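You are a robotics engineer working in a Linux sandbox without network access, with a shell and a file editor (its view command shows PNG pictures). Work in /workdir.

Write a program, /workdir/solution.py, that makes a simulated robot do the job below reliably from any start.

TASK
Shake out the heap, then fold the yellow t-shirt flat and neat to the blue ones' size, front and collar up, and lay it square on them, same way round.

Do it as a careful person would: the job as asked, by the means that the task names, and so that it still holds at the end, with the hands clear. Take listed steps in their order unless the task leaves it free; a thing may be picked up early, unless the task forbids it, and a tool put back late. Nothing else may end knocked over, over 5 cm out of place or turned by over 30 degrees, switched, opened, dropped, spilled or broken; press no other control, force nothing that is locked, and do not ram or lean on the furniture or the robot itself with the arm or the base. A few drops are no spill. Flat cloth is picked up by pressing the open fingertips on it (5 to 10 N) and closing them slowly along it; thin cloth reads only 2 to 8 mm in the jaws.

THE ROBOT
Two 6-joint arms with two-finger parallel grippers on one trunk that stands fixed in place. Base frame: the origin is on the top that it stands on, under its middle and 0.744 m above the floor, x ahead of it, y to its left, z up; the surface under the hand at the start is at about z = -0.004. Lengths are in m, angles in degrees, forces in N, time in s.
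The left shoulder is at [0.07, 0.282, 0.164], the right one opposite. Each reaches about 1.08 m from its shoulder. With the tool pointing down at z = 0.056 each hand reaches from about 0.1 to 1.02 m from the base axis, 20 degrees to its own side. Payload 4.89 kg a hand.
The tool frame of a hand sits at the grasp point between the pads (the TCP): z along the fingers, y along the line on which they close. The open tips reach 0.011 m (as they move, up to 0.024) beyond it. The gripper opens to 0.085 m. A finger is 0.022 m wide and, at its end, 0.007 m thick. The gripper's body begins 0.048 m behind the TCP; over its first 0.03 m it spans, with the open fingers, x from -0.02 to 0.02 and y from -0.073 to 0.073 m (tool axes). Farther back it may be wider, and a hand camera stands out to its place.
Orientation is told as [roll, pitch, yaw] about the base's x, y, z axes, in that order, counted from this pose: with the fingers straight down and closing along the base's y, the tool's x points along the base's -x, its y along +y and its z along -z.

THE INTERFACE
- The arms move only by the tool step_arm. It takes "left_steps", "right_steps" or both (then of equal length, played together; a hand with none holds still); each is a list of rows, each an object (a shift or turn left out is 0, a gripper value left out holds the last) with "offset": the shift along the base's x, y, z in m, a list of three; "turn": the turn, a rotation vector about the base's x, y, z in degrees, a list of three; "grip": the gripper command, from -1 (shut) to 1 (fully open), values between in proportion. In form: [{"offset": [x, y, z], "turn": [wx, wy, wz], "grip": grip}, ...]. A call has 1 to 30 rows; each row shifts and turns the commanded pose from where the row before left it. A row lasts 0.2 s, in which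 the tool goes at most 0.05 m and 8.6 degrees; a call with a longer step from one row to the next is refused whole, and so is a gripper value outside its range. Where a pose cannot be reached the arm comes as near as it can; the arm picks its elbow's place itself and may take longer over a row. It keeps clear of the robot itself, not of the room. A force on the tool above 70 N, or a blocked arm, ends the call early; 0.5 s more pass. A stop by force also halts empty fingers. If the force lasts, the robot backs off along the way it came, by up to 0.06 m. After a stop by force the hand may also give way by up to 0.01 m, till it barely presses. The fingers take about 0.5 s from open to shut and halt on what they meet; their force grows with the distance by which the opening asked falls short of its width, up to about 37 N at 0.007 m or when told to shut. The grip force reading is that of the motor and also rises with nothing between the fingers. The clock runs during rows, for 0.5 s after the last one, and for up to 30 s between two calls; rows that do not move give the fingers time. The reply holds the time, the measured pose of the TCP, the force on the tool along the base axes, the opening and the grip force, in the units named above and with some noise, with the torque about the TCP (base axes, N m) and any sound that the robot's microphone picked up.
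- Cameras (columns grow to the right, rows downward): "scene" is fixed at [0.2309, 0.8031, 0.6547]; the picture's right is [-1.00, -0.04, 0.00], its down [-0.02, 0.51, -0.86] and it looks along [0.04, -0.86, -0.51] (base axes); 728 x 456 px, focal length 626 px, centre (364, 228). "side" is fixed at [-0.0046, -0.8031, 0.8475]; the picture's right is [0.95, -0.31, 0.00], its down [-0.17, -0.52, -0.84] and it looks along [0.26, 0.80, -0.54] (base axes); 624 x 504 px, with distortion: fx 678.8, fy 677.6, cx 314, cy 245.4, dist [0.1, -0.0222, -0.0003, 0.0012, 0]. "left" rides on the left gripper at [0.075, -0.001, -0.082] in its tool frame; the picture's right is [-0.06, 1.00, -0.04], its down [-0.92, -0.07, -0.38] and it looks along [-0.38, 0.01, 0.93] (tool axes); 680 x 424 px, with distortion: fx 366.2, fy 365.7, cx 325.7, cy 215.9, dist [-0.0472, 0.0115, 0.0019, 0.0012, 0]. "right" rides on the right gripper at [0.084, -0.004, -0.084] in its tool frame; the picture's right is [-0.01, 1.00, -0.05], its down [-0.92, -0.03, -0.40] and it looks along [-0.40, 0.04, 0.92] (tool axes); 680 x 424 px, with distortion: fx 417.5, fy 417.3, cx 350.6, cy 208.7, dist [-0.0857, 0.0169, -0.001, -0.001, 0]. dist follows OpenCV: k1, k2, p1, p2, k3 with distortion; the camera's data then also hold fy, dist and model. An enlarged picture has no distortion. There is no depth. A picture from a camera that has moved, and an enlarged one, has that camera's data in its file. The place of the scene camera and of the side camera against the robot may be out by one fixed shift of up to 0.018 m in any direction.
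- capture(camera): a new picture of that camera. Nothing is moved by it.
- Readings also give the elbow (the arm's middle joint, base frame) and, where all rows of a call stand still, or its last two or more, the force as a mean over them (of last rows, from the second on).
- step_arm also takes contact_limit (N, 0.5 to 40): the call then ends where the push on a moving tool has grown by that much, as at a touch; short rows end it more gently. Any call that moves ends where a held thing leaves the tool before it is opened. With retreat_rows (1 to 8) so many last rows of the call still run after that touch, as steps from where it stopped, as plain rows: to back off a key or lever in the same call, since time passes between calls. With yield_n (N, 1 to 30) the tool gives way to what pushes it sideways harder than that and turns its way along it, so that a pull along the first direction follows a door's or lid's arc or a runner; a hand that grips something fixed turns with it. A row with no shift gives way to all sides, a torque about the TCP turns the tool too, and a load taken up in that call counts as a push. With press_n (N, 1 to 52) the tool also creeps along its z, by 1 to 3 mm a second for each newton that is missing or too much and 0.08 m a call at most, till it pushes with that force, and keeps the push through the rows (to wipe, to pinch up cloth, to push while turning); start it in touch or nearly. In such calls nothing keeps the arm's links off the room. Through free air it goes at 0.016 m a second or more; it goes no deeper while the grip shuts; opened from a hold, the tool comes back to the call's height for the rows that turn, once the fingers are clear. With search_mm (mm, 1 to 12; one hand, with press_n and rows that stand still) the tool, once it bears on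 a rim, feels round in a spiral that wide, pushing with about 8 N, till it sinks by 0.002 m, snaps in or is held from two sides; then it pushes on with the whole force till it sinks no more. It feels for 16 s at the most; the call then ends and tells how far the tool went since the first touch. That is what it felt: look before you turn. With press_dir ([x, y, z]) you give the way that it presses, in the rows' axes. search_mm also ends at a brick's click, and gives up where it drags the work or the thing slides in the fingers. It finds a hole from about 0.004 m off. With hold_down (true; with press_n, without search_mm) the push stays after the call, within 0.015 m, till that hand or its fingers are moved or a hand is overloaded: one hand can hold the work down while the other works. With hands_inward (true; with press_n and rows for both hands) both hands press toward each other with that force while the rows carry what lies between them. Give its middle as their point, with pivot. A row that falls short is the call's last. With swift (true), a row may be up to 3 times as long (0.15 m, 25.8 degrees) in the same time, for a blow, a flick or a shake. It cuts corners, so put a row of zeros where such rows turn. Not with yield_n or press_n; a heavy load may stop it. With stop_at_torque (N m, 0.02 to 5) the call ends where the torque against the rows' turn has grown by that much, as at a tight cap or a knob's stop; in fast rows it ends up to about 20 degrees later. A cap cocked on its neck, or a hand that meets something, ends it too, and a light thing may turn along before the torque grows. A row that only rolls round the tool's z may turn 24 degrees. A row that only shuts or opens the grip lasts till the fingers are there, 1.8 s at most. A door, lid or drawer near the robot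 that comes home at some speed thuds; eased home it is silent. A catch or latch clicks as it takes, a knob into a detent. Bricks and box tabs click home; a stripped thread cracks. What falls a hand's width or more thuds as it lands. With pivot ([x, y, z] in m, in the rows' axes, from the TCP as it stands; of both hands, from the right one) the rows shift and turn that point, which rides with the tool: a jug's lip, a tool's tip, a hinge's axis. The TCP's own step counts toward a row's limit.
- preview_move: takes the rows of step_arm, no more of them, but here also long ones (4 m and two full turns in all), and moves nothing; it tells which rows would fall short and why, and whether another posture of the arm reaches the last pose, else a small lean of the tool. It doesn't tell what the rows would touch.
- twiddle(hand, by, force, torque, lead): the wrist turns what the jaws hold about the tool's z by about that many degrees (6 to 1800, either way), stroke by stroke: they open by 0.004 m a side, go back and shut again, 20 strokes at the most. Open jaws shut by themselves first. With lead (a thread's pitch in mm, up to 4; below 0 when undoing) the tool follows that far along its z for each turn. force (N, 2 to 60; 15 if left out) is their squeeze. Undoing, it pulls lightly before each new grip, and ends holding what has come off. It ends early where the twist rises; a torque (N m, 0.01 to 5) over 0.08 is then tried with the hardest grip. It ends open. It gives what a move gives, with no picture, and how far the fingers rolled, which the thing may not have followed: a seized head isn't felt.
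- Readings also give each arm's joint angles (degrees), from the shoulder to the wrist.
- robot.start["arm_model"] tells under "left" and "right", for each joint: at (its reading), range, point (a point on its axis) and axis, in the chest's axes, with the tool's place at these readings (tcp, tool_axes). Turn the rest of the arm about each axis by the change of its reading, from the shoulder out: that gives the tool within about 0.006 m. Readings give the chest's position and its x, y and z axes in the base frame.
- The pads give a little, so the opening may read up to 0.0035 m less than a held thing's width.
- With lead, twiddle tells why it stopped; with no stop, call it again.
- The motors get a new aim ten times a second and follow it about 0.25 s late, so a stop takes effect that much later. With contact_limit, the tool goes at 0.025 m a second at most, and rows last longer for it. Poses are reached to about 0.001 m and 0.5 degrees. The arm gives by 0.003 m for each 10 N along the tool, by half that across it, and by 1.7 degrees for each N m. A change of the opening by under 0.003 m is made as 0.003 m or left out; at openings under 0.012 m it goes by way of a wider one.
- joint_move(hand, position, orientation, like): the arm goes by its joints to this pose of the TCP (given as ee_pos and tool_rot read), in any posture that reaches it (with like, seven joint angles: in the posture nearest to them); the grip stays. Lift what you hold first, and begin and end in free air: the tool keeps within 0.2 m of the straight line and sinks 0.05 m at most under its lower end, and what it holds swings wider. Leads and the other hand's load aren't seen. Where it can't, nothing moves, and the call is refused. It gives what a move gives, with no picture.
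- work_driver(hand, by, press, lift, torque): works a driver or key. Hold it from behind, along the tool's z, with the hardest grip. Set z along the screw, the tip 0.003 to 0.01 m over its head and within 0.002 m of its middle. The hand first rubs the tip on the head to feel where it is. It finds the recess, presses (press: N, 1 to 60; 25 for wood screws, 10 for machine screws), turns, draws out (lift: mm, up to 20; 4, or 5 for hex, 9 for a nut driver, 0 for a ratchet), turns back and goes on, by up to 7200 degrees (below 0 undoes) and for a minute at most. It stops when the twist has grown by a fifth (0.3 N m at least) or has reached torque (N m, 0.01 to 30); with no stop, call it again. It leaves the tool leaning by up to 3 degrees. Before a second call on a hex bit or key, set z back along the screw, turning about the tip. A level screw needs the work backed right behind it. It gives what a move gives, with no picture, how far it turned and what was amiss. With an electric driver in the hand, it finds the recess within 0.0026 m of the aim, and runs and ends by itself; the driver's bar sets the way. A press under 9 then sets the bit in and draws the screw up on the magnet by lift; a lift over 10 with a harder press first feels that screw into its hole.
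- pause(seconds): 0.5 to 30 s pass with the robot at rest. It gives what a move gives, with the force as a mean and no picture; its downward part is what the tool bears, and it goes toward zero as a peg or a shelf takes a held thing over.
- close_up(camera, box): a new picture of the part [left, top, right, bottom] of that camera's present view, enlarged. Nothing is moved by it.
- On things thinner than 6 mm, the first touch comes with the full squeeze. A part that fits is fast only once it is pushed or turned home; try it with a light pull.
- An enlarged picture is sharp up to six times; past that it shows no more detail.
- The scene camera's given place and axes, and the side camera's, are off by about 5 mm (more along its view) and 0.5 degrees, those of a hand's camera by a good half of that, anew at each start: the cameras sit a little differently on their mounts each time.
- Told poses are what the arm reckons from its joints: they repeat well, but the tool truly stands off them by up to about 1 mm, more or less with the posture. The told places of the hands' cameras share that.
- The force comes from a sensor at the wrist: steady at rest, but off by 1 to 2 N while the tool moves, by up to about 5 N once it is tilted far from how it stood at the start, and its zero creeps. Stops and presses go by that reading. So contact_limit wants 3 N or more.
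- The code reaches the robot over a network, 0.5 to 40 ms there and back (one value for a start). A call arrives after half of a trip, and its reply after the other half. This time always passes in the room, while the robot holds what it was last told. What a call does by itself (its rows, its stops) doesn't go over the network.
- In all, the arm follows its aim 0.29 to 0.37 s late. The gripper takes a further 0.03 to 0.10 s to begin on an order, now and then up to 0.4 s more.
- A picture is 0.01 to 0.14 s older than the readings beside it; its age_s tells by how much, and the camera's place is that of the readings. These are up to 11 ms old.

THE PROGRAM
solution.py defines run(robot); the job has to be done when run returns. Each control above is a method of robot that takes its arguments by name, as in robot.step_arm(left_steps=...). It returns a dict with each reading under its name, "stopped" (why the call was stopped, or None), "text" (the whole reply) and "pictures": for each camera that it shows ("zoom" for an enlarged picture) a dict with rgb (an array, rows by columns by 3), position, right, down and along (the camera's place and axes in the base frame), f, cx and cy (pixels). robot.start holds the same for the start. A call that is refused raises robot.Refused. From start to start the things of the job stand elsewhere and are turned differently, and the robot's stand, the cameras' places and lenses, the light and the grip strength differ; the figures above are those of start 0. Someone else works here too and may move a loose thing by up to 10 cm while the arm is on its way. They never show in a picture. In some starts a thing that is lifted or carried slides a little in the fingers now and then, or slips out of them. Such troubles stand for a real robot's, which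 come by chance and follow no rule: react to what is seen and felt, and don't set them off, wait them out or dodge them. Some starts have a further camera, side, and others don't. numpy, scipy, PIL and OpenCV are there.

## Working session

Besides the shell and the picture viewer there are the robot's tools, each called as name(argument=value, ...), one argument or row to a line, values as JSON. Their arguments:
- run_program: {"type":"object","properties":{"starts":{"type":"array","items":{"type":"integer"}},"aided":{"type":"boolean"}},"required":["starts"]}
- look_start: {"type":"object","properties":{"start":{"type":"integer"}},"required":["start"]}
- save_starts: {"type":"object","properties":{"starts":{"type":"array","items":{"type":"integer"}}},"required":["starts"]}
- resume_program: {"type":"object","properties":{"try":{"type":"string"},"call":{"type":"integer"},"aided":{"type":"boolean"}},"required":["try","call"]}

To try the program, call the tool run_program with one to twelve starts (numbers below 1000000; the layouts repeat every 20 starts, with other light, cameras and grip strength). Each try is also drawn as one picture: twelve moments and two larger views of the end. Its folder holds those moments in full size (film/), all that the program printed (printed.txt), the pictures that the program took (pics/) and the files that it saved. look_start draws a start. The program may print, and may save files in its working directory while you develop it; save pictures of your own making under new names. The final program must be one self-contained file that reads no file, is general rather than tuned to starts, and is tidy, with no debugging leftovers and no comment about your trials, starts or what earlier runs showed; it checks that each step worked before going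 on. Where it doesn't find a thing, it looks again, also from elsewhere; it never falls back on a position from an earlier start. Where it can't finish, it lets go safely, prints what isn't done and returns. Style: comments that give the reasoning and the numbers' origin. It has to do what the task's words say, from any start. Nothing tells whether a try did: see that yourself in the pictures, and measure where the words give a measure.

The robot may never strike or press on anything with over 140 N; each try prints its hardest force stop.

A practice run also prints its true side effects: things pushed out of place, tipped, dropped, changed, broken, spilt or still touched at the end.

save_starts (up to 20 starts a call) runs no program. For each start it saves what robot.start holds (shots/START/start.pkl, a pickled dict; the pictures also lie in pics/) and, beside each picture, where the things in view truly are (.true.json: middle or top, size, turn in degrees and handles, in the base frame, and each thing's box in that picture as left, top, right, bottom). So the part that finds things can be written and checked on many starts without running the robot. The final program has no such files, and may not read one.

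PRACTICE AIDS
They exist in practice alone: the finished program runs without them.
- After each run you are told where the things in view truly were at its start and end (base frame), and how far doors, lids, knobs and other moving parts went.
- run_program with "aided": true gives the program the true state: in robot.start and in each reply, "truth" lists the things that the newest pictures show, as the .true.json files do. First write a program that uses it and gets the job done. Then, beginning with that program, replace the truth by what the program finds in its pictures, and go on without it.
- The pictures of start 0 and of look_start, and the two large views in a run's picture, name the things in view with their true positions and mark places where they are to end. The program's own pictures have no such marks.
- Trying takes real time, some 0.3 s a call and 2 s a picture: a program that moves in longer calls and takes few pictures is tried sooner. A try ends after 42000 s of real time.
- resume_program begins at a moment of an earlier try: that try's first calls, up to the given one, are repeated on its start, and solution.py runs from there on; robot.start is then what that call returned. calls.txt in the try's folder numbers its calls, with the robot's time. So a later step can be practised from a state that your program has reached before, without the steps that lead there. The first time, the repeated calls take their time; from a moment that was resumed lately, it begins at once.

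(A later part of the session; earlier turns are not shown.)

```bash
cd /workdir && cat src/30_camera.py src/40_table.py src/42_pile.py src/44_shirt.py src/45_room.py
```

```text
# ---------------------------------------------------------------------------- pictures
# Pictures are redrawn as maps of a level plane: rows run along x and columns along y.
CELL = 0.002
MAP_ORIGIN = np.array([-0.3, -0.95])
MAP_XY = np.stack(np.meshgrid(np.arange(650), np.arange(950), indexing="ij"), -1) * CELL + MAP_ORIGIN
MAP_XY = MAP_XY.astype(np.float32)


def to_cells(xy):
    """Base-frame points as (column, row) of a map, the order that OpenCV draws in."""
    return ((np.asarray(xy) - MAP_ORIGIN) / CELL)[..., ::-1]


def from_cells(cells):
    return np.asarray(cells, float)[..., ::-1] * CELL + MAP_ORIGIN


def sample(image, xy):
    cells = to_cells(xy)
    return ndimage.map_coordinates(image, [np.atleast_1d(cells[..., 1]), np.atleast_1d(cells[..., 0])],
                                   order=1, mode="nearest", output=float)


def blur(image, cells):
    return cv2.GaussianBlur(np.asarray(image, np.float32), (0, 0), cells)


def local_mean(values, mask, cells):
    """Round each cell, the mean of the values that lie in the mask."""
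    return (blur(values * mask, cells) + 1e-4 * values[mask].mean()) / (blur(mask, cells) + 1e-4)


def disc(cells):
    return cv2.getStructuringElement(cv2.MORPH_ELLIPSE, (2 * cells + 1,) * 2)


def grow(mask, cells):
    """The mask widened by so many cells, or narrowed if they are below 0."""
    return (cv2.dilate if cells > 0 else cv2.erode)(mask.astype(np.uint8), disc(abs(cells))) > 0


def polygon_mask(xy):
    mask = np.zeros(MAP_XY.shape[:2], np.uint8)
    return cv2.fillPoly(mask, [np.round(to_cells(xy)).astype(np.int32)], 1) > 0


def filled(mask):
    contours, _ = cv2.findContours(mask.astype(np.uint8), cv2.RETR_EXTERNAL, cv2.CHAIN_APPROX_SIMPLE)
    return cv2.drawContours(np.zeros(mask.shape, np.uint8), contours, -1, 1, cv2.FILLED) > 0


def largest_part(mask):
    count, labels, stats, _ = cv2.connectedComponentsWithStats(mask.astype(np.uint8))
    return labels == 1 + np.argmax(stats[1:, cv2.CC_STAT_AREA]) if count > 1 else mask


def area_of(mask):
    return mask.sum() * CELL ** 2


def outline(mask):
    contours, _ = cv2.findContours(mask.astype(np.uint8), cv2.RETR_EXTERNAL, cv2.CHAIN_APPROX_NONE)
    return from_cells(max(contours, key=cv2.contourArea)[:, 0])


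def depth_inside(mask):
    """The distance to the mask's rim in m: above 0 inside it and below 0 outside."""
    inner, outer = (cv2.distanceTransform(m.astype(np.uint8), cv2.DIST_L2, 5) for m in (mask, ~mask))
    return (inner - outer) * CELL


def project(picture, points):
    """Pixels of base-frame points, by OpenCV's lens model; far off the picture if out of sight."""
    d = np.asarray(points, np.float32) - np.float32(picture["position"])
    depth = np.maximum(d @ np.float32(picture["along"]), 1e-4)
    x, y = d @ np.float32(picture["right"]) / depth, d @ np.float32(picture["down"]) / depth
    k1, k2, p1, p2, k3 = (float(k) for k in picture.get("dist", [0] * 5))
    r2 = np.minimum(x * x + y * y, 2.0)
    scale = 1 + r2 * (k1 + r2 * (k2 + r2 * k3)) + 2 * np.clip(p1 * y + p2 * x, -0.1, 0.1)
    return np.stack([picture["cx"] + picture["f"] * (x * scale + p2 * r2),
                     picture["cy"] + picture.get("fy", picture["f"]) * (y * scale + p1 * r2)], -1)


def covered(picture, bodies):
    """The pixels that convex bodies cover, each given by its corners."""
    hidden = np.zeros(picture["rgb"].shape[:2], np.uint8)
    for pixels in np.clip(project(picture, bodies), -3000, 3000).astype(np.int32):
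        cv2.fillConvexPoly(hidden, cv2.convexHull(pixels), 1)
    return hidden > 0


def hidden_by_fingers(picture, tool):
    parts = []
    for side in (-1, 1):
        # Tool-frame corners of a pad and of the link behind it, with 1 to 2 mm to spare.
        pad = [[x, side * y, z] for x in (-0.0125, 0.0125) for y, z in
               ((0.041, 0.0125), (0.051, 0.0125), (0.06, -0.008), (0.062, -0.03), (0.041, -0.03))]
        link = [[x, side * y, z] for x in (-0.018, 0.018) for y, z in
                ((0.041, -0.024), (0.06, -0.022), (0.075, -0.035), (0.075, -0.06), (0.04, -0.06))]
        parts += [pad, link]
    return covered(picture, tool[:3] + np.array(parts) @ tool_axes(tool).T)


def hidden_by_robot(picture, hand, poses):
    """The pixels of a hand camera's picture that the open fingers, the arms or the mast cover."""
    own, other = (arm_balls(h, poses[h])[0][0] for h in (hand, OTHER[hand]))
    centres, radii = np.vstack([MAST, other, own[:12]]), np.concatenate([MAST_RADII, BALL_RADII, BALL_RADII[:12]])
    ahead = (centres - picture["position"]) @ picture["along"] > 1.5 * radii
    spokes = 1.25 * unit([d for d in itertools.product((-1, 0, 1), repeat=3) if any(d)])
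    balls = centres[ahead, None] + radii[ahead, None, None] * spokes
    return covered(picture, balls) | hidden_by_fingers(picture, poses[hand])


class View:
    """A hand camera's picture, redrawn on the level plane at a given height."""

    def __init__(self, picture, hand, poses, height):
        self.picture, self.hand, self.poses = picture, hand, poses
        self.eye = np.array(picture["position"], float)
        points = np.dstack([MAP_XY, np.full(MAP_XY.shape[:2], height, np.float32)])
        pixels = project(picture, points).astype(np.float32)
        free = (~hidden_by_robot(picture, hand, poses)).astype(np.uint8)
        self.seen = grow(cv2.remap(free, pixels, None, cv2.INTER_NEAREST) > 0, -2)
        self.rgb = cv2.remap(picture["rgb"], pixels, None, cv2.INTER_LINEAR, borderMode=cv2.BORDER_REPLICATE)
        self.clipped = blur(self.rgb.max(-1), 1.5) > 248  # overexposed, so without grain or true hue

    def colours(self):
        """Brightness, redness and warmth. They are logarithms, so shade and exposure hardly
        change the last two; the added 10 keeps the grain in dark pixels small."""
        red, green, blue = np.moveaxis(np.log(self.rgb.astype(np.float32) + 10), -1, 0)
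        return np.dstack([(red + green) / 2, red - green, (red + green) / 2 - blue])


def shift_between(one, other):
    """How far things lie in the other view from their places in the first, if by 3 cm at most."""
    both = grow(one.seen & other.seen, -8) & (np.linalg.norm(MAP_XY - one.eye[:2], axis=-1) < 0.22)
    # Only fine detail counts, since the arms' soft shadows move.
    first, second = ((blur(light, 1) - blur(light, 4)) * both for light in (one.colours()[..., 0], other.colours()[..., 0]))
    match = cv2.matchTemplate(second, first[15:-15, 15:-15], cv2.TM_CCORR_NORMED)
    return (np.array(np.unravel_index(match.argmax(), match.shape)) - 15) * CELL * (match.max() > 0.5)


# ---------------------------------------------------------------------------- the table

def find_table_edge(views, headings):
    """The straight line where the warm wood ends against the pale wall or floor, with its outward
    normal at one of these headings: (normal, distance from the origin, length seen)."""
    points, slopes = [], []
    for view in views:
        slope = -np.dstack(np.gradient(blur(view.colours()[..., 2], 2.0)))
        size = np.linalg.norm(slope, axis=-1)
        steep = (size > 0.015) & grow(view.seen, -4)  # grain and shadows stay under this
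        steep &= np.linalg.norm(MAP_XY - view.eye[:2], axis=-1) < 1.5 * view.eye[2]
        points.append(MAP_XY[steep])
        slopes.append(slope[steep] / np.maximum(size[steep], 0.05)[:, None])
    points, slopes = np.concatenate(points), np.concatenate(slopes)
    best = (None, 0.0, 0.0)
    for normal in direction(np.asarray(headings, float)):
        facing = unit(slopes) @ normal > 0.95
        votes, steps = np.histogram(points[facing] @ normal, 650, (-0.1, 1.2), weights=slopes[facing] @ normal)
        votes = ndimage.gaussian_filter1d(votes, 1.5) * CELL
        if votes.max() > best[2]:
            best = (normal, steps[votes.argmax()] + 0.001, votes.max())
    return best




# ---------------------------------------------------------------------------- the pile
# A folded shirt as seen from above: its middle, the direction toward its collar, and its size.
Parcel = collections.namedtuple("Parcel", "middle up length width")
PILE_HEIGHT = 0.04  # two folded shirts of 2 cm each


def fit_parcel(mask, up=None):
    """The rectangle round a folded shirt, turned as near to up as it can be, or else lengthwise."""
    rim = outline(mask)
    turns = direction(np.arange(0, 90, 0.5))
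    spans = [np.percentile(rim @ axes.T, [4, 96], axis=0) for axes in (turns, perp(turns))]
    best = np.argmin(np.diff(spans[0], axis=0) * np.diff(spans[1], axis=0))
    sides = [turns[best], perp(turns[best]), -turns[best], -perp(turns[best])]
    middle = spans[0][:, best].mean() * sides[0] + spans[1][:, best].mean() * sides[1]
    sizes = [np.ptp(span[:, best]) for span in spans] * 2
    i = np.argmax(sizes if up is None else np.dot(sides, up))
    return Parcel(middle, sides[i], sizes[i], sizes[i - 1])


def corners_of(parcel, extra=0.0):
    signs = np.array([[1, 1], [1, -1], [-1, -1], [-1, 1]])
    return placed(signs * [parcel.length / 2 + extra, parcel.width / 2 + extra], parcel.middle, parcel.up)


def find_blue(view, table):
    """The mask of the blue cloth on the table. Seen from the wood's colour, blue lies beyond grey."""
    hue = blur(view.colours()[..., 1:], 0.8) @ np.float32([1.0, 0.5])
    core = grow((hue < -0.13) & table, -3)
    if not core.any():
        return core
    rim_hue = 0.65 * np.median(hue[core]) + 0.35 * np.median(hue[table])
    return grow(grow((hue < rim_hue) & table & grow(core, 12), -1), 1)


def fit_pile(view, mask):
    """The pile as a Parcel. Its collar is at the end where the seams draw dark lines."""
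    pile, light = fit_parcel(mask), view.colours()[..., 0]
    lines = np.maximum(local_mean(light, grow(mask, -4), 3) - blur(light, 0.8), 0) ** 2 * grow(mask, -10)

    def lines_at(up):
        return lines[np.linalg.norm(MAP_XY - pile.middle - pile.length / 2 * up, axis=-1) < 0.065].sum()

    return pile._replace(up=max(pile.up, -pile.up, key=lines_at))


# ---------------------------------------------------------------------------- finding the shirt

def rough_patch(view, table, grain, warm):
    """The wood may have the shirt's own colour, but it is smooth along its grain, and cloth is mottled.
    Gives the roughest patch on the table, which reaches about 1.5 cm beyond the cloth."""
    bend = blur(np.sqrt(view.rgb[..., :2].mean(-1)), 1.7)  # the root evens out the camera's noise
    for _ in range(2):
        bend = np.dstack(np.gradient(bend)) @ np.float32(grain)
    bend, inner = np.abs(bend - blur(bend, 4)), grow(table, -4)
    bend /= np.percentile(blur(bend, 5)[inner & ~view.clipped], 20)  # now 1 stands for that noise
    rough = (local_mean(np.minimum(bend, 3.5), inner, 3.5) > 1.85) & table
    count, labels = cv2.connectedComponents(grow(grow(filled(grow(grow(rough, 2), -2)), -8), 8).astype(np.uint8))
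    # Glare is rough too, but it is pale and lacks the hard edges of folds and hems.
    hard = np.bincount(labels[(labels > 0) & (bend > 8) & warm & inner], minlength=count)
    return (labels == hard.argmax()) & (hard.max() > 100)


def best_region(votes, relief):
    """The region that gathers the most votes for the length of its rim. A cell of rim costs 1, but
    next to nothing where the relief rises steeply inward. Solved by Chambolle and Pock's iteration."""
    def slopes(image):
        return np.stack([np.roll(image, -1, axis) - image for axis in (0, 1)])

    rise = slopes(relief)
    rise *= 0.96 / np.sqrt(1 + (rise ** 2).sum(0))
    share = ahead = np.float32(votes > 0)
    flow = np.zeros_like(rise)
    for _ in range(500):
        flow += 0.25 * slopes(ahead)
        flow /= np.maximum(1, cv2.magnitude(*flow))
        push = flow - rise
        gain = votes + push[0] - np.roll(push[0], 1, 0) + push[1] - np.roll(push[1], 1, 1)
        share, before = np.clip(share + 0.5 * gain, 0, 1), share
        ahead = 2 * share - before
    return share > 0.5


def cloth_hue(colours, cloth, wood):
    """For each cell, how far its hue lies toward that of the nearby cloth from halfway to that of
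    the nearby wood, and how far those two lie apart; both in units of their scatter."""
    cloth = cloth & (np.abs(colours - np.median(colours[cloth], 0))[..., 1:].max(-1) < 0.3)  # not the print
    means = [np.dstack([local_mean(colours[..., i], mask, cells) for i in range(3)])
             for mask, cells in ((cloth, 25), (wood, 10))]
    scatter = np.cov((colours - means[0])[cloth].T) + np.cov((colours - means[1])[wood].T)
    hues = np.vstack([-scatter[0, 1:] / scatter[0, 0], np.eye(2)])  # takes out what goes with the shade
    hues = hues @ np.linalg.cholesky(np.linalg.inv(hues.T @ scatter @ hues + np.diag([0.005, 0.03]) ** 2))
    here, of_cloth, of_wood = (image @ np.float32(hues) for image in (colours, *means))
    apart = np.linalg.norm(of_cloth - of_wood, axis=-1) + 1e-6
    return np.vecdot(here - (of_cloth + of_wood) / 2, of_cloth - of_wood) / apart, apart


def find_shirt(view, table, grain):
    """The mask of the shirt within the part of the table that is in sight, or None. At its rim the
    hue may change, and the brightness always rises out of a thin shadow."""
    if (grow(table, -4) & ~view.clipped).sum() < 8000:
        return None
    colours = blur(view.colours(), 0.8)
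    rough = rough_patch(view, table, grain, colours[..., 2] > 0.55)
    if not rough.any():
        return None
    box = ndimage.find_objects(np.uint8(grow(rough, 16)))[0]
    colours, rough, table, true_hue = colours[box], rough[box], table[box], ~view.clipped[box]
    core, outer = grow(rough, -12), rough
    for _ in range(2):
        core, ring = core & true_hue, grow(outer, 12) & ~outer & table & true_hue
        if core.sum() < 300 or ring.sum() < 300:
            return None
        hue, apart = cloth_hue(colours, core, ring)
        votes = 0.02 * np.clip(hue * apart, -6, 6) * true_hue + 0.05 * grow(rough, -5) - 0.05 * ~rough
        relief = 50 * colours[..., 0] + 1.5 * np.clip(hue, -apart / 2, apart / 2)
        shirt = best_region(np.float32(np.where(table & grow(rough, 14), votes, -1)), np.float32(relief))
        shirt = largest_part(grow(grow(filled(shirt), -2), 2))
        core, outer = grow(shirt, -6), grow(shirt, 3)
    mask = np.zeros(view.seen.shape, bool)
    mask[box] = shirt
    return mask if area_of(mask) > 0.014 else None  # half of the smallest heap


# ---------------------------------------------------------------------------- the room
# The arms stand on square plates 0.2 m wide, and the camera mast on a round foot between them.
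FEET = (np.abs(np.abs(MAP_XY - [0.06, 0]) - [0, 0.42]).max(-1) < 0.104) | (np.linalg.norm(MAP_XY, axis=-1) < 0.055)


class Room:
    """What is known of the surroundings, and how far the arms stay from them."""

    def __init__(self, wall_normal, wall_distance):
        self.wall_normal, self.wall_distance = wall_normal, wall_distance
        self.grain = perp(wall_normal)  # the wood's grain runs along the wall, to the left
        self.left_edge = BASE["left"][:2] @ self.grain + 0.1  # until it is seen: the arm stands on the table
        self.table_z = 0.0
        self.space = None  # how far each cell lies inside the bare table

    def table(self, beyond_right_arm=0.0):
        """The mask of the table's top. At the back and on the right, it is sure to reach as far as
        the robot's feet stand on it."""
        feet = np.array([BASE["left"][:2], BASE["right"][:2]])
        ahead, left = MAP_XY @ self.wall_normal, MAP_XY @ self.grain
        top = (ahead < self.wall_distance - 0.012) & (ahead > min(*feet @ self.wall_normal, 0) - 0.05)
        return top & (left < self.left_edge - 0.012) & (left > feet[1] @ self.grain - beyond_right_arm)

    def arm_clearance(self, hand, poses):
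        """The balls of one arm, and its least gap to the room, the mast, itself or its limits."""
        balls, slack = arm_balls(hand, poses)
        moving, radii = balls[:, MOVING], BALL_RADII[MOVING]
        # A framed board hangs on the wall from about 0.35 m up and stands out by 2 cm.
        wall = self.wall_distance - moving[..., :2] @ self.wall_normal - 0.02 * (moving[..., 2] > 0.3)
        wall = np.minimum(wall, self.left_edge + 0.1 - moving[..., :2] @ self.grain)  # the fridge stands there
        gaps = [slack, (wall - radii).min(1) - 0.005,
                (moving[..., 2] - radii)[:, :-2].min(1) - self.table_z,  # the fingertips may touch it
                ball_gap(moving, radii, MAST, MAST_RADII) - 0.018,
                ball_gap(balls[:, FRONT], KEEP_OUT[FRONT], balls[:, ROOT], KEEP_OUT[ROOT])]
        return balls, np.min(gaps, axis=0)

    def clearance(self, paths):
        """The least gap at each moment of both hands' paths; a path of one pose holds still."""
        (left, left_gap), (right, right_gap) = (self.arm_clearance(h, paths[h]) for h in HANDS)
        return np.minimum(np.minimum(left_gap, right_gap), arms_gap(left, right))

    def is_free(self, stances, gap=0.0):
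        return self.clearance(by_hand(blend(stances, (0.03, 10.0)))).min() >= gap
```

```bash
cd /workdir && cat src/46_shape.py src/47_checks.py; cat dev/build.sh dev/wrap.py dev/res.py dev/pat.py dev/ed.py
```

```text
# ---------------------------------------------------------------------------- the shirt's shape
# One half of the flat shirt's outline, measured down from the back of the neck and out from the
# middle: neck, collar, shoulder, both corners of the cuff, armpit and hem. Its size is fitted.
HALF_OUTLINE = np.array([[0.003, 0.0], [-0.01, 0.05], [0.003, 0.062], [0.028, 0.138], [0.105, 0.25],
                         [0.183, 0.19], [0.163, 0.155], [0.422, 0.155]])
SHOULDER, CUFF, HEM = HALF_OUTLINE[[3, 4, 7]]
OUTLINE = np.vstack([HALF_OUTLINE * [1, -1], HALF_OUTLINE[:0:-1]])
# down leads from the neck to the hem. gaps tells for each point of RIM how far the cloth's rim
# lies outside it, and matched whether both rims run together there.
Shirt = collections.namedtuple("Shirt", "neck down size gaps matched")


def rim_points(polygon):
    """A point for each centimetre of a polygon's rim, and the outward normals there."""
    closed = np.vstack([polygon, polygon[:1]])
    way = np.r_[0, np.cumsum(np.linalg.norm(np.diff(closed, axis=0), axis=1))]
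    points = np.stack([np.interp(np.arange(0.005, way[-1], 0.01), way, values) for values in closed.T], 1)
    turning = np.sign(cv2.contourArea(np.float32(polygon), oriented=True))
    return points, -turning * perp(unit(np.roll(points, -1, 0) - np.roll(points, 1, 0)))


RIM, RIM_NORMALS = rim_points(OUTLINE)


def on_shirt(shirt, points):
    return placed(np.multiply(points, shirt.size), shirt.neck, shirt.down)


def fit_shirt(mask):
    """The flat outline, placed so that it follows as much of the mask's rim as it can. What is
    folded over doesn't match, and is left out. Rim points that face the same way vote for a place."""
    points, normals = rim_points(outline(mask))
    depth, centre = blur(depth_inside(mask), 1.0), RIM.mean(0)
    guesses = []
    for turn in range(0, 360, 5):
        i, j = np.nonzero(normals @ placed(RIM_NORMALS, 0, direction(turn)).T > 0.95)
        shifts = points[i] - points.mean(0) - placed(RIM - centre, 0, direction(turn))[j]
        votes = blur(np.histogram2d(*shifts.T, 41, [(-0.205, 0.205)] * 2)[0], 1.0)
        peak = np.array(np.unravel_index(votes.argmax(), votes.shape)) * 0.01 - 0.2
        guesses.append([votes.max(), *(points.mean(0) + peak), turn, 1.0])
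    guesses = np.array(guesses)
    guesses = guesses[guesses[:, 0] == ndimage.maximum_filter1d(guesses[:, 0], 5, mode="wrap")]

    def rim_for(x):
        return placed((RIM - centre) * x[3], x[:2], direction(x[2]))

    def refined(guess):
        def misses(x):
            return np.append(np.arctan(sample(depth, rim_for(x)) / 0.008), (x[3] - 1) / 0.025)

        x = optimize.least_squares(misses, guess, x_scale=[0.01, 0.01, 3, 0.03], diff_step=1e-4, max_nfev=25).x
        rim, down = rim_for(x), direction(x[2])
        near = np.linalg.norm(rim[:, None] - points, axis=-1) < 0.015
        matched = (near & (placed(RIM_NORMALS, 0, down) @ normals.T > 0.8)).any(1)
        beyond = (mask & ~polygon_mask(rim)).sum() * CELL ** 2
        shirt = Shirt(placed(-centre * x[3], x[:2], down), down, x[3], sample(depth, rim), matched)
        return 0.01 * matched.sum() - 15 * beyond, shirt

    return max((refined(guess[1:]) for guess in guesses[np.argsort(-guesses[:, 0])[:6]]), key=lambda fit: fit[0])[1]


def worst_gap(shirt, point, radius):
    """How far the rim strays from the outline round this point, on either side of the shirt."""
    return np.abs(shirt.gaps[np.linalg.norm(np.c_[RIM[:, 0], np.abs(RIM[:, 1])] - point, axis=1) < radius]).max()


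def print_of(view, mask):
    """The places of the picture on the shirt's front, where it is white or blue."""
    warmth = blur(view.colours()[..., 2], 1.0)
    return MAP_XY[grow((warmth < 0.3 * np.median(warmth[mask])) & grow(mask, -3), -1)]


def front_is_up(view, mask, shirt):
    return (np.linalg.norm(print_of(view, mask) - on_shirt(shirt, [0.11, 0]), axis=1) < 0.06).sum() > 30


def rim_near(mask, point, out, reach=0.04):
    """Where a line through the point leaves the cloth, within the reach on either side of it."""
    line = point + np.arange(-reach, reach, 0.001)[:, None] * out
    inside = sample(mask.astype(np.float32), line) > 0.5
    if not inside.any():
        raise Failed("the shirt's rim isn't where its shape has it")
    return line[inside][-1]


def tips_of(mask):
    """The corners that stand out from the mask, as (place, outward direction, angle in degrees)."""
    rim, cells = rim_points(outline(mask))[0], MAP_XY[mask]
    near = np.linalg.norm(rim[:, None] - cells, axis=-1) < 0.04
    angles = 360 * near.sum(1) * CELL ** 2 / (math.pi * 0.04 ** 2)
    chosen = np.flatnonzero((angles == ndimage.minimum_filter1d(angles, 7, mode="wrap")) & (angles < 170))
    outs = [unit(rim[i] - cells[near[i]].mean(0)) for i in chosen]
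    return [(rim_near(mask, rim[i], out, 0.015), out, angles[i]) for i, out in zip(chosen, outs)]


# ---------------------------------------------------------------------------- judging the work

def crease_area(view, mask, darkness):
    """The area of the narrow shadows that pleats cast, where they are darker by this share."""
    shadows = cv2.morphologyEx(blur(view.colours()[..., 0], 2.0), cv2.MORPH_BLACKHAT, disc(10))
    hues = blur(view.colours()[..., 1:], 1.0)
    printed = grow(np.abs(hues - np.median(hues[mask], 0)) @ [1.0, 0.4] > 0.4, -2)
    return area_of((shadows > darkness) & grow(mask & ~printed, -8))


def tuck_of(mask, shirt, side):
    """How much of the sleeve on this side is turned under."""
    cuff, out = on_shirt(shirt, CUFF * [1, side]), side * perp(shirt.down)
    return (cuff - rim_near(mask, cuff, out, 0.15)) @ out


def lies_flat(view, mask, shirt, lays):
    """Whether the shirt lies smooth on its front, with its sleeves out. A cuff that is turned under
    ends up inside the folds, so less is asked of the sleeves with each lay that hasn't freed it."""
    body = np.abs(RIM[:, 1]) < HEM[1] + 0.001
    across = (outline(mask) - shirt.neck) @ perp(shirt.down)
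    seamless = polygon_mask(on_shirt(shirt, [[0.03, -0.11], [0.03, 0.11], [0.39, 0.11], [0.39, -0.11]]))
    return (not front_is_up(view, mask, shirt)
            and shirt.matched[body].mean() >= 0.8 and np.abs(shirt.gaps[body]).max() <= 0.022
            and min(across.max(), -across.min()) >= 0.195 - 0.004 * lays
            and crease_area(view, mask & seamless, 0.2) < 0.0006 + 0.0004 * lays)  # a pleat makes 20 square cm


def folded_square(view, mask, expected, tolerance, finished=True):
    """The Parcel of a shirt that is folded to the expected size, and evenly about the expected middle
    line. Raises Failed if it isn't. Before the last fold, an error in the length is yet to be halved,
    the hem is narrower than the collar's end, and the sleeves cast shadows."""
    parcel = fit_parcel(mask, expected.up)
    if max(abs(parcel.length - expected.length) / (1 if finished else 2), abs(parcel.width - expected.width)) > tolerance:
        raise Failed(f"the folded shirt measures {parcel.length:.3f} by {parcel.width:.3f} m, "
                     f"not {expected.length:.3f} by {expected.width:.3f} m")
    if abs((parcel.middle - expected.middle) @ perp(expected.up)) > tolerance:
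        raise Failed("the folded shirt lies too far to one side")
    if (mask & ~polygon_mask(corners_of(parcel, 0.013))).any():  # the task allows 1.5 cm
        raise Failed("something sticks out of the folded shirt")
    if area_of(mask) < (0.9 if finished else 0.86) * parcel.length * parcel.width:  # the shoulders leave 5 % empty
        raise Failed("the folded shirt isn't square")
    if finished and crease_area(view, mask, 0.25) > tolerance / 12:  # a crumpled hem makes 40 square cm
        raise Failed("the folded shirt isn't smooth")
    return parcel


def find_collar(view, mask, parcel):
    """The middle of a folded shirt's neck. Its band draws two dark arcs, 1.5 cm apart and up to 12 cm wide."""
    lines = cv2.morphologyEx(blur(view.colours()[..., 0], 0.7), cv2.MORPH_BLACKHAT, disc(3))
    lines = blur(np.minimum(lines, 0.15) * grow(mask, -3), 1.0)
    u = np.linspace(-1, 1, 25)
    arcs = np.vstack([np.c_[depth * (u * u - 1), half * u] for depth, half in ((0.036, 0.047), (0.052, 0.06))])
    necks = np.array(list(itertools.product(parcel.length / 2 + np.arange(-10, 11) * CELL, np.arange(-30, 31) * CELL)))
    darkness = sample(lines, placed(necks[:, None] + arcs, parcel.middle, parcel.up)).mean(1)
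    return placed(necks[darkness.argmax()], parcel.middle, parcel.up)


def check_on_pile(view, mask, pile, tolerance):
    """Raises Failed unless the shirt lies as the task asks."""
    top = folded_square(view, mask, pile, tolerance)
    if np.abs((corners_of(top) - corners_of(pile)) @ np.transpose([pile.up, perp(pile.up)])).max() > tolerance:
        raise Failed("the shirt's edges are off those of the pile")
    if len(print_of(view, mask)) < 30:
        raise Failed("the shirt's front isn't on top")
    neck = find_collar(view, mask, top)
    if max(abs((neck - parcel.middle) @ perp(parcel.up)) for parcel in (top, pile)) > tolerance:
        raise Failed("the collar isn't in the middle")


cd /workdir && cat src/*.py dev/proxy.py dev/wrap.py "$@" > solution.py && python3 -c "import ast;ast.parse(open('/workdir/solution.py').read())"

# ---- development wrapper: logs and keeps what the program saw
import traceback
_run = run
def _short(x):
    if isinstance(x, np.ndarray): return np.round(x, 3).tolist() if x.size < 13 else f'<{x.shape}>'
    if isinstance(x, (float, np.floating)): return round(float(x), 3)
    if isinstance(x, (tuple, list)): return [_short(y) for y in x] if len(x) < 8 else f'<{len(x)}>'
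    return x if isinstance(x, (int, str, bool, type(None), np.bool_)) else type(x).__name__
def run(robot):
    robot = Proxy(robot); G = globals(); state = {}
    def traced(owner, name, tag=False):
        f = G[name] if owner is None else getattr(owner, name)
        def g(*a, **k):
            t = time.process_time()
            if tag: robot.tag = name; robot.log('>>', name, *[_short(x) for x in a[1:] if not isinstance(x, View) and not (isinstance(x, np.ndarray) and x.size > 12)])
            try: r = f(*a, **k)
            except Exception as e: robot.log('!!', name, repr(e)); raise
            robot.log('==', name, _short(r), f'cpu {time.process_time() - t:.1f}'); return r
        G.__setitem__(name, g) if owner is None else setattr(owner, name, g)
    for n in TRACE_F: traced(None, n)
    for n in TRACE_M: traced(Folder, n)
    for n in TRACE_T: traced(Folder, n, True)
    old = Folder.search
    def search(self, what, *a):
        v, m = old(self, what, *a); state['self'] = self
        with open(f'seen_{robot.n:03d}_{what.split()[1]}_{robot.tag}.pkl', 'wb') as f:
            pickle.dump(dict(pic=v.picture, hand=v.hand, poses=v.poses, height=self.room.table_z + a[-1], mask=np.packbits(m), truth=dict(robot.truth), stance=self.stance, pile=self.pile and tuple(self.pile),
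                             room=(self.room.wall_normal, self.room.wall_distance, self.room.left_edge, self.room.table_z)), f)
        if robot.last['time_s'] - robot.start['time_s'] > SIM_LIMIT or os.path.exists('/workdir/STOP'): raise KeyboardInterrupt
        return v, m
    Folder.search = search
    for n, cams in SNAPS.items():
        def mk(f, n=n, cams=cams):
            def g(self, *a, **k):
                try: return f(self, *a, **k)
                finally: robot.snap(n, *cams)
            return g
        setattr(Folder, n, mk(getattr(Folder, n)))
    follow = Folder.follow
    def follow2(self, *a, **k):
        follow(self, *a, **k)
        if robot.tag == 'stack' and robot.truth and (self.holds_cloth('left') or len(a) > 2): robot.snap('stage', 'right')
    Folder.follow = follow2
    if ONCE:
        def work(self):
            self.insist(self.survey, 3, 300)
            self.fold_and_check()
        Folder.work = work
    try:
        G.get('dev_run', _run)(robot)
        if 'dev_run' not in G and 'oblique' in G: oblique(state['self'], robot, state['self'].pile.middle, 0.04, 'obl')
    except KeyboardInterrupt: robot.log('TIME LIMIT')
    except Exception: robot.log('EXC', traceback.format_exc())
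    robot.log('END')
TRACE_F = ['shift_between', 'find_collar', 'fit_pile', 'crease_area', 'folded_square', 'check_on_pile']
TRACE_M = ['best_laying', 'pull_taut', 'ready_to_fold', 'pinch']
TRACE_T = ['calibrate', 'draw_out', 'spread_by_ends', 'lay_flat', 'free_the_hands', 'fold', 'stack']
SNAPS = {}
SIM_LIMIT = 380
ONCE = True

import glob
def setup(robot, tr, call):
    f = [f for f in sorted(glob.glob(f'/workdir/runs/{tr}/seen_*yellow*')) if int(f.split('seen_')[1][:3]) <= call][-1]; d = pickle.load(open(f, 'rb'))
    robot.last = robot.pause(seconds=0.5); robot.start = dict(robot.last, pictures={h: robot.capture(h)['pictures'][h] for h in HANDS})
    robot.start['pictures'].update({c: 1 for c in ('scene', 'side') if c in pickle.load(open(f'/workdir/runs/{tr}/start.pkl', 'rb')).get('pictures', {})})
    b = Folder(robot); b.room = Room(*d['room'][:2]); b.room.left_edge, b.room.table_z = d['room'][2:]; b.pile = Parcel(*d['pile'])
    b.room.space = depth_inside(b.room.table() & ~FEET & ~polygon_mask(corners_of(b.pile)))
    b.shirt_area = outline(np.unpackbits(d['mask'])[:MAP_XY[..., 0].size].reshape(MAP_XY.shape[:2]) > 0)
    return b
def oblique(b, robot, xy, z, tag, n=2):
    """low views of a place, for judging the thickness"""
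    done = []
    for a in (0, 90, 180, 270, 45, 135, 225, 315):
        for hand in HANDS[::-1]:
            if a in done or len(done) >= n: continue
            t = np.array([*xy, z]); d = direction(heading(b.pile.up) + a)
            p = b.cameras[hand].aimed(np.array([t + [*(0.24 * d), 0.17]]), t, [wrap(heading(-d))])
            if b.room.arm_clearance(hand, p)[1][0] < 0.015: continue
            st = with_idle_hand(b.room, hand, p, b.stance, 0.15)
            if st is None: continue
            b.travel(st[0], 0.16, {hand: FULL_OPEN}); robot.snap(tag, hand); done.append(a)

_oblique = oblique
def oblique(b, robot, xy, z, tag, n=2):
    _oblique(b, robot, xy, z, tag, n)
    P = b.pile; top = fit_parcel(polygon_mask(b.shirt_area), P.up); z0 = b.room.table_z + PILE_HEIGHT; track = []
    for x, y in ((-top.length / 2 + 0.02, -0.055), (-top.length / 2 + 0.02, 0), (-top.length / 2 + 0.02, 0.055), (0.01, 0.04), (0.01, -0.04)):
        track += [pose(placed([x, y], top.middle, top.up), z0 + h, heading(top.up)) for h in (0.045, 0.008, 0.008, 0.045)]
    robot.tag = 'pat'; b.stroke(track + track[-1:])
    b.find_the_shirt(PILE_HEIGHT + 0.02); _oblique(b, robot, xy, z, 'obp', n)
def sub(path, old, new, count=1):
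    s=open(path).read(); assert old in s, (path, old); open(path,'w').write(s.replace(old,new,count))
def between(path, first, last, new):
    s=open(path).read(); a=s.index(first); b=s.index(last,a+1) if last else len(s); open(path,'w').write(s[:a]+new+s[b:])
```

```bash
cd /workdir && cat dev/proxy.py dev/seen.py dev/t20.py dev/t49.py; ls runs | tail -20; ls runs/031_start139; tail -30 runs/031_start139/printed.txt
```

```text
import os, pickle, time
def start_no(): return int(os.getcwd().split('start')[-1].split('_')[0])
class Proxy:
    def __init__(s, r):
        s.r = r; s.start = r.start; s.Refused = r.Refused; s.t0 = time.time(); s.n = 0; s.f = open('log.txt', 'w'); s.last = r.start; s.tag = ''
        s.truth = {}; s.note(r.start)
        pickle.dump(r.start, open('start.pkl', 'wb'))
    def note(s, r):
        tr = r.get('truth') or []
        for t in tr:
            if 'yellow' in t['name']: s.truth['shirt'] = t
        bl = sorted([t for t in tr if 'blue' in t['name']], key=lambda t: -t['top_z'])
        if bl: s.truth['pile'] = bl[0]
    def log(s, *a): print(f'[{time.time()-s.t0:5.0f} {s.last["time_s"]:6.1f} #{s.n}]', *a, flush=True, file=s.f)
    def step_arm(s, **kw):
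        r = s.last = s.r.step_arm(**kw); s.n += 1
        n = len(kw.get('left_steps') or kw.get('right_steps'))
        extra = [l for l in r['text'].split('\n') if not l.startswith(('time_s', 'left_', 'right_', 'chest', 'left joints', 'right joints'))]
        s.log(f'  {n}r', *[f'{k}={v}' for k, v in kw.items() if 'steps' not in k], *[f"{h[0]}:{r[h+'_ee_pos']} F{r[h+'_ft_force']} o{r[h+'_opening']*1000:.1f}".replace(', ', ',') for h in HANDS], *extra)
        return r
    def preview_move(s, **kw):
        s.n += 1; return s.r.preview_move(**kw)
    def pause(s, **kw):
        s.n += 1; s.last = s.r.pause(**kw); return s.last
    def capture(s, camera):
        r = s.r.capture(camera=camera); s.n += 1; s.note(r)
        with open(f'cap_{s.n:03d}_{camera}_{s.tag}.pkl', 'wb') as f: pickle.dump({'pic': r['pictures'][camera], 'truth': r.get('truth'), 'last': {k: v for k, v in s.last.items() if k != 'pictures'}}, f)
        t = s.truth.get('shirt')
        s.log('  cap', camera, s.tag, *([t['own_corners'], t['neck'], t['lies_open'], t['top_z']] if t and r.get('truth') else []))
        return r
    def snap(s, tag, *cams):
        old, s.tag = s.tag, tag
        for c in cams or ('scene', 'side'):
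            if c in s.start['pictures'] or c in HANDS or not s.start['pictures']: s.capture(c)
        s.tag = old
    def close_up(s, camera, box):
        r = s.r.close_up(camera=camera, box=box); s.n += 1
        with open(f'cap_{s.n:03d}_{camera}_zoom{s.tag}.pkl', 'wb') as f: pickle.dump({'pic': r['pictures']['zoom'], 'truth': r.get('truth'), 'last': {k: v for k, v in s.last.items() if k != 'pictures'}}, f)
        s.log('  zoom', camera, box, r['pictures']['zoom']['rgb'].shape)
        return r
# viewer for seen_*.pkl: COLS R SCALE files -> my/m.png
exec(open('/workdir/dev/lib.py').read())
def load_seen(f):
    d=pickle.load(open(f,'rb')); v=View(d['pic'],d['hand'],d['poses'],d['height'])
    m=np.unpackbits(d['mask'])[:MAP_XY[...,0].size].reshape(MAP_XY.shape[:2])>0
    return v,m,d
def room_of(d):
    r=Room(*d['room'][:2]); r.left_edge,r.table_z=d['room'][2:]
    if d['pile']: r.space=depth_inside(r.table()&~FEET&~polygon_mask(corners_of(Parcel(*d['pile']))))
    return r
def draw(f,R,S,fit=True,mask=None,vd=None):
    v,m,d=vd or load_seen(f)
    if mask is not None: m=mask
    o=outline(m); c=(o.min(0)+o.max(0))/2
    n=int(2*R/CELL*S); g=(np.arange(n)+0.5)/n*2*R-R
    xy=np.stack(np.meshgrid(c[0]-g,c[1]-g,indexing='ij'),-1)
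    px=project(v.picture,np.dstack([xy,np.full((n,n),d['height'])])).astype(np.float32)
    im=cv2.remap(v.picture['rgb'],px,None,cv2.INTER_CUBIC)
    P=lambda p: np.round(((c-np.asarray(p)[...,:2]+R)/(2*R)*n)[...,::-1]).astype(np.int32)
    for p in P(o)[::2]: cv2.circle(im,tuple(map(int,p)),0,(255,0,0),-1)
    txt=re.sub(r'.*runs/\d+_start|\.pkl|seen_|yellow_','',f)
    if 'yellow' in f and fit:
        s=fit_shirt(m); t2=f'a{area_of(m):.3f} m{s.matched.sum()} s{s.size:.2f} F{int(front_is_up(v,m,s))}'
        if s.matched.sum()>60:
            for p,k in zip(P(on_shirt(s,RIM)),s.matched): cv2.circle(im,tuple(map(int,p)),1,(0,255,0) if k else (0,0,0),-1)
        cv2.putText(im,t2,(3,n-5),0,0.42,(255,255,255),1)
    t=d['truth'].get('shirt')
    if t:
        for p,col in zip(t['own_corners']+[t['neck']],[(255,0,0),(255,0,255),(0,200,0),(0,255,255),(0,0,255)]): cv2.circle(im,tuple(map(int,P(p))),4,col,1)
    cv2.putText(im,txt,(3,12),0,0.42,(255,255,255),1)
    return im
if __name__=='__main__':
    grid([draw(f,float(sys.argv[2]),float(sys.argv[3])) for f in sys.argv[4:]],int(sys.argv[1]))
exec(open('/workdir/dev/lib.py').read())
from multiprocessing import Pool
cv2.setNumThreads(1)
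L=pickle.load(open('dev/layouts.pkl','rb'))
st=np.array([[0.4,0.3,0.3,0,0,0],[0.4,-0.2,0.3,0,0,0.]])
def room_of(k):
    a,dist,le,P=L[k]; P=Parcel(*P); room=Room(direction(a),dist); room.left_edge=le; room.space=depth_inside(room.table()&~FEET&~polygon_mask(corners_of(P))); return room,P
def job(k):
    room,P=room_of(k); t=time.process_time(); R=folding_places(room,st,P); out=f'{k} pile {np.round(P.middle,2)} {heading(P.up):.0f} cpu {time.process_time()-t:.0f} n {len(R)}'
    rng=np.random.default_rng(1)
    for p in R[:2]:
        c=lambda o,al:[(lambda q: round(q.cost) if q else 99)(plan_tracks(room,tr,st)) for tr in folding_moves(Shirt(o,al,1.0,None,None),P,0)]
        ok=np.mean([np.array(c(p.origin+0.012*rng.normal(size=2),direction(heading(p.along)+3*rng.normal())))<99 for _ in range(8)],0)
        out+=f' | {p.cost:.0f} {np.round(p.origin,2)} {heading(p.along):.0f} gap {sample(room.space,placed(RIM,p.origin,p.along)).min():.3f} {c(p.origin,p.along)} {np.round(ok,1)}'
    return out
if __name__=='__main__':
    with Pool(2) as p:
        for o in p.imap(job,[int(a) for a in sys.argv[1:]] or sorted(L)): print(o,flush=True)
# folding places in mixed layouts: the room of one, the pile of another
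exec(open('/workdir/dev/t20.py').read().split("def job")[0])
def job(n):
    rng=np.random.default_rng(n)
    while True:
        i,j,k=rng.choice(sorted(L),3); room,_=room_of(i); r2,P=room_of(j); r3,Q=room_of(k)
        mid=(room.wall_distance-(r2.wall_distance-P.middle@r2.wall_normal))*room.wall_normal+(room.left_edge-(r2.left_edge-P.middle@r2.grain))*room.grain
        P=P._replace(middle=mid,up=direction(heading(Q.up)-heading(r3.wall_normal)+heading(room.wall_normal)))
        if not (grow(FEET,10)&polygon_mask(corners_of(P))).any(): break
    room.space=depth_inside(room.table()&~FEET&~polygon_mask(corners_of(P)))
    t=time.process_time(); R=folding_places(room,st,P); out=f'{n} ({i},{j},{k}) pile {np.round(P.middle,2)} {heading(P.up):.0f} cpu {time.process_time()-t:.0f} n {len(R)}'
    for p in R[:1]:
        c=lambda o,al:[(lambda q: round(q.cost) if q else 99)(plan_tracks(room,tr,st)) for tr in folding_moves(Shirt(o,al,1.0,None,None),P,0)]
        ok=np.mean([np.array(c(p.origin+0.012*rng.normal(size=2),direction(heading(p.along)+3*rng.normal())))<99 for _ in range(8)],0)
        out+=f' | {p.cost:.0f} {np.round(p.origin,2)} {heading(p.along):.0f} gap {sample(room.space,placed(RIM,p.origin,p.along)).min():.3f} {c(p.origin,p.along)} {np.round(ok,1)}'
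    return out
if __name__=='__main__':
    with Pool(2) as p:
        for o in p.imap(job,[int(a) for a in sys.argv[1:]]): print(o,flush=True)
030_start106
030_start108
030_start110
030_start111
030_start112
030_start113
030_start115
030_start116
031_start120
031_start121
031_start122
031_start123
031_start124
031_start127
031_start128
031_start129
031_start134
031_start137
031_start138
031_start139
calls.txt
cap_002_left_.pkl
cap_004_right_.pkl
cap_006_right_.pkl
cap_008_right_.pkl
cap_014_left_calibrate.pkl
cap_016_left_calibrate.pkl
cap_018_right_calibrate.pkl
cap_020_right_calibrate.pkl
cap_022_right_free_the_hands.pkl
cap_032_left_draw_out.pkl
cap_041_left_draw_out.pkl
cap_052_right_spread_by_ends.pkl
cap_061_left_draw_out.pkl
cap_070_left_draw_out.pkl
cap_081_left_spread_by_ends.pkl
cap_092_left_lay_flat.pkl
cap_101_left_fold.pkl
cap_108_right_fold.pkl
cap_117_left_fold.pkl
cap_119_right_stack.pkl
cap_124_right_stage.pkl
cap_126_right_stage.pkl
cap_128_right_stage.pkl
cap_130_right_obl.pkl
cap_132_right_obl.pkl
film
film.png
log.txt
pics
printed.txt
seen_006_blue_.pkl
seen_008_yellow_.pkl
seen_022_yellow_free_the_hands.pkl
seen_032_yellow_draw_out.pkl
seen_041_yellow_draw_out.pkl
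seen_052_yellow_spread_by_ends.pkl
seen_061_yellow_draw_out.pkl
seen_070_yellow_draw_out.pkl
seen_081_yellow_spread_by_ends.pkl
seen_092_yellow_lay_flat.pkl
seen_101_yellow_fold.pkl
seen_108_yellow_fold.pkl
seen_117_yellow_fold.pkl
seen_119_blue_stack.pkl
solution.py
start.pkl
Trying again: the arms have no free way to their next place
Not done: the shirt doesn't lie neatly folded on the pile: the arms have no free way to their next place
```

```bash
cd /workdir && tail -32 runs/031_start139/log.txt | cut -c1-260; cat dev/lib.py
```

```text
[ 1469  256.8 #120]   10r swift=True l:[0.3,0.1879,0.0633] F[-0.6,0.1,0.5] o52.0 r:[0.432,0.1305,0.0636] F[0.3,1.0,-0.3] o57.2
[ 1481  258.1 #121]   3r l:[0.3006,0.1868,0.0171] F[-3.1,-1.2,12.8] o53.6 r:[0.4241,0.1349,0.0175] F[-0.3,0.9,5.9] o57.6
[ 1514  259.8 #122]   5r l:[0.292,0.1655,0.0221] F[1.3,2.7,10.9] o6.5 r:[0.4139,0.1116,0.0223] F[0.7,3.0,5.7] o7.6
[ 1514  259.8 #122] == pinch True cpu 0.0
[ 1575  263.8 #123]   16r swift=True l:[0.3881,-0.169,0.2778] F[-1.0,0.5,0.0] o5.2 r:[0.3481,-0.2991,0.2802] F[-0.8,0.8,-2.1] o6.8
[ 1577  263.8 #124]   cap right stage [[0.349, -0.201, 0.057], [0.346, -0.251, 0.082], [0.376, -0.169, 0.155], [0.352, -0.27, 0.15]] [0.376, -0.234, 0.05] 0.08 0.279
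[ 1651  267.2 #125]   13r l:[0.1837,-0.1065,0.072] F[-0.8,-0.2,0.2] o5.2 r:[0.1301,-0.2201,0.0701] F[-0.6,-1.4,1.2] o6.5
[ 1652  267.2 #126]   cap right stage [[0.33, -0.182, 0.035], [0.311, -0.237, 0.043], [0.262, -0.129, 0.043], [0.251, -0.24, 0.045]] [0.347, -0.211, 0.033] 0.24 0.068
[ 1679  269.1 #127]   5r l:[0.1593,-0.0984,0.1172] F[-0.5,0.6,-0.2] o59.9 r:[0.0876,-0.2027,0.1151] F[-0.6,-1.3,0.7] o60.5
[ 1679  269.1 #128]   cap right stage [[0.331, -0.184, 0.032], [0.312, -0.24, 0.042], [0.264, -0.131, 0.044], [0.252, -0.241, 0.045]] [0.349, -0.215, 0.032] 0.25 0.067
[ 1679  269.1 #128] == stack None cpu 0.3
[ 1692  279.1 #129]   17r swift=True l:[0.0601,0.1207,0.5512] F[-0.6,0.3,0.5] o59.9 r:[0.2701,-0.0699,0.1909] F[1.3,-0.2,1.6] o85.1
[ 1693  279.1 #130]   cap right obl [[0.331, -0.184, 0.032], [0.312, -0.24, 0.042], [0.264, -0.131, 0.044], [0.252, -0.241, 0.045]] [0.349, -0.215, 0.032] 0.25 0.067
[ 1694  281.0 #131]   6r swift=True l:[0.0602,0.1208,0.5511] F[-0.5,0.4,0.4] o59.9 r:[0.1161,-0.1555,0.1911] F[-0.5,-1.3,0.4] o85.1
[ 1695  281.0 #132]   cap right obl [[0.331, -0.184, 0.032], [0.312, -0.24, 0.042], [0.264, -0.131, 0.044], [0.252, -0.241, 0.045]] [0.349, -0.215, 0.032] 0.25 0.067
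[ 1698  281.0 #132] EXC Traceback (most recent call last):
  File "solution.py", line 1798, in run
    if 'dev_run' not in G and 'oblique' in G: oblique(state['self'], robot, state['self'].pile.middle, 0.04, 'obl')
                                              ~~~~~~~^^^^^^^^^^^^^^^^^^^^^^^^^^^^^^^^^^^^^^^^^^^^^^^^^^^^^^^^^^^^^^
  File "solution.py", line 1837, in oblique
    robot.tag = 'pat'; b.stroke(track + track[-1:])
                       ~~~~~~~~^^^^^^^^^^^^^^^^^^^^
  File "solution.py", line 1075, in stroke
    self.travel(plan.stances[0], 0.09, {plan.hands[0]: RELEASE})
    ~~~~~~~~~~~^^^^^^^^^^^^^^^^^^^^^^^^^^^^^^^^^^^^^^^^^^^^^^^^^
  File "solution.py", line 1029, in travel
    route = find_route(self.room, self.stance, goal, self.room.table_z + floor)
  File "solution.py", line 779, in find_route
    raise Failed("the arms have no free way to their next place")
<run_path>.Failed: the arms have no free way to their next place

[ 1698  281.0 #132] END
import glob, pickle, json, sys, time, os
for _f in sorted(glob.glob('/workdir/src/*.py')):
    exec(compile(open(_f).read(), _f, 'exec'))
sys.path.insert(0,'/workdir/dev')
from caps import grid
np.set_printoptions(precision=3, suppress=True, linewidth=200)
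def pose_from(p, rpy):
    R = Rotation.from_euler('xyz', rpy, degrees=True); z = R.apply(UP)
    lean = unit(z[:2]) * math.degrees(math.acos(min(1, z[2])))
    rest = Rotation.from_rotvec([-lean[1], lean[0], 0], degrees=True).inv() * R
    return pose(p, p[2], rest.as_rotvec(degrees=True)[2], lean)
def poses_of(r): return {h: pose_from(r[h+'_ee_pos'], r[h+'_tool_rot']) for h in HANDS}
WALLS=[(-10,.709),(14,.621),(7.5,.741),(14.5,.669),(11,.629),(-2.5,.739),(-5.5,.703),(4,.729),(32,.563),(4.5,.703),(-2,.725),(9,.737),(8,.707),(-4.5,.739),(0,.663),(-8,.715),(-12.5,.663),(-10,.721),(3,.711),(-5,.651)]
import re
def start_of(f): return int(re.search(r'start(\d+)',f)[1])
def load_view(f, z=0.0):
    d=pickle.load(open(f,'rb')); hand='left' if '_left_' in f else 'right'
    return View(d['pic'],hand,poses_of(d['last']),z), d
def crop(im, box=(0.05,0.75,-0.2,0.6)):
    (c0,r0),(c1,r1)=np.round(to_cells([[box[0],box[2]],[box[1],box[3]]])).astype(int); return im[r0:r1,c0:c1]
def gray(a,lo,hi): return np.repeat((np.clip((a-lo)/(hi-lo),0,1)*255).astype(np.uint8)[...,None],3,-1)
def table_of(f,v):
    a,dist=WALLS[start_of(f)%20]; n=direction(a)
    t=(MAP_XY@n<dist-0.012)&(MAP_XY[...,0]>-0.06)&(MAP_XY[...,1]>-0.55)&(np.linalg.norm(MAP_XY,axis=-1)>0.07)
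    for h in HANDS: t&=np.abs(MAP_XY-BASE[h][:2]).max(-1)>0.108
    e=find_table_edge([v],[a+90])
    if e[2]>0.05: t&=MAP_XY@e[0]<e[1]-0.012
    return t&v.seen,perp(n)
def shirt_of(f,z=0.0):
    v,d=load_view(f,z); t,g=table_of(f,v); p=find_blue(v,t); p=grow(largest_part(p),0) if grow(p,-12).any() else p&False
    return v,d,find_shirt(v,t&~grow(p,3),g),p
def sub(path, old, new, count=1):
    s=open(path).read(); assert old in s, (path, old); open(path,'w').write(s.replace(old,new,count))
```

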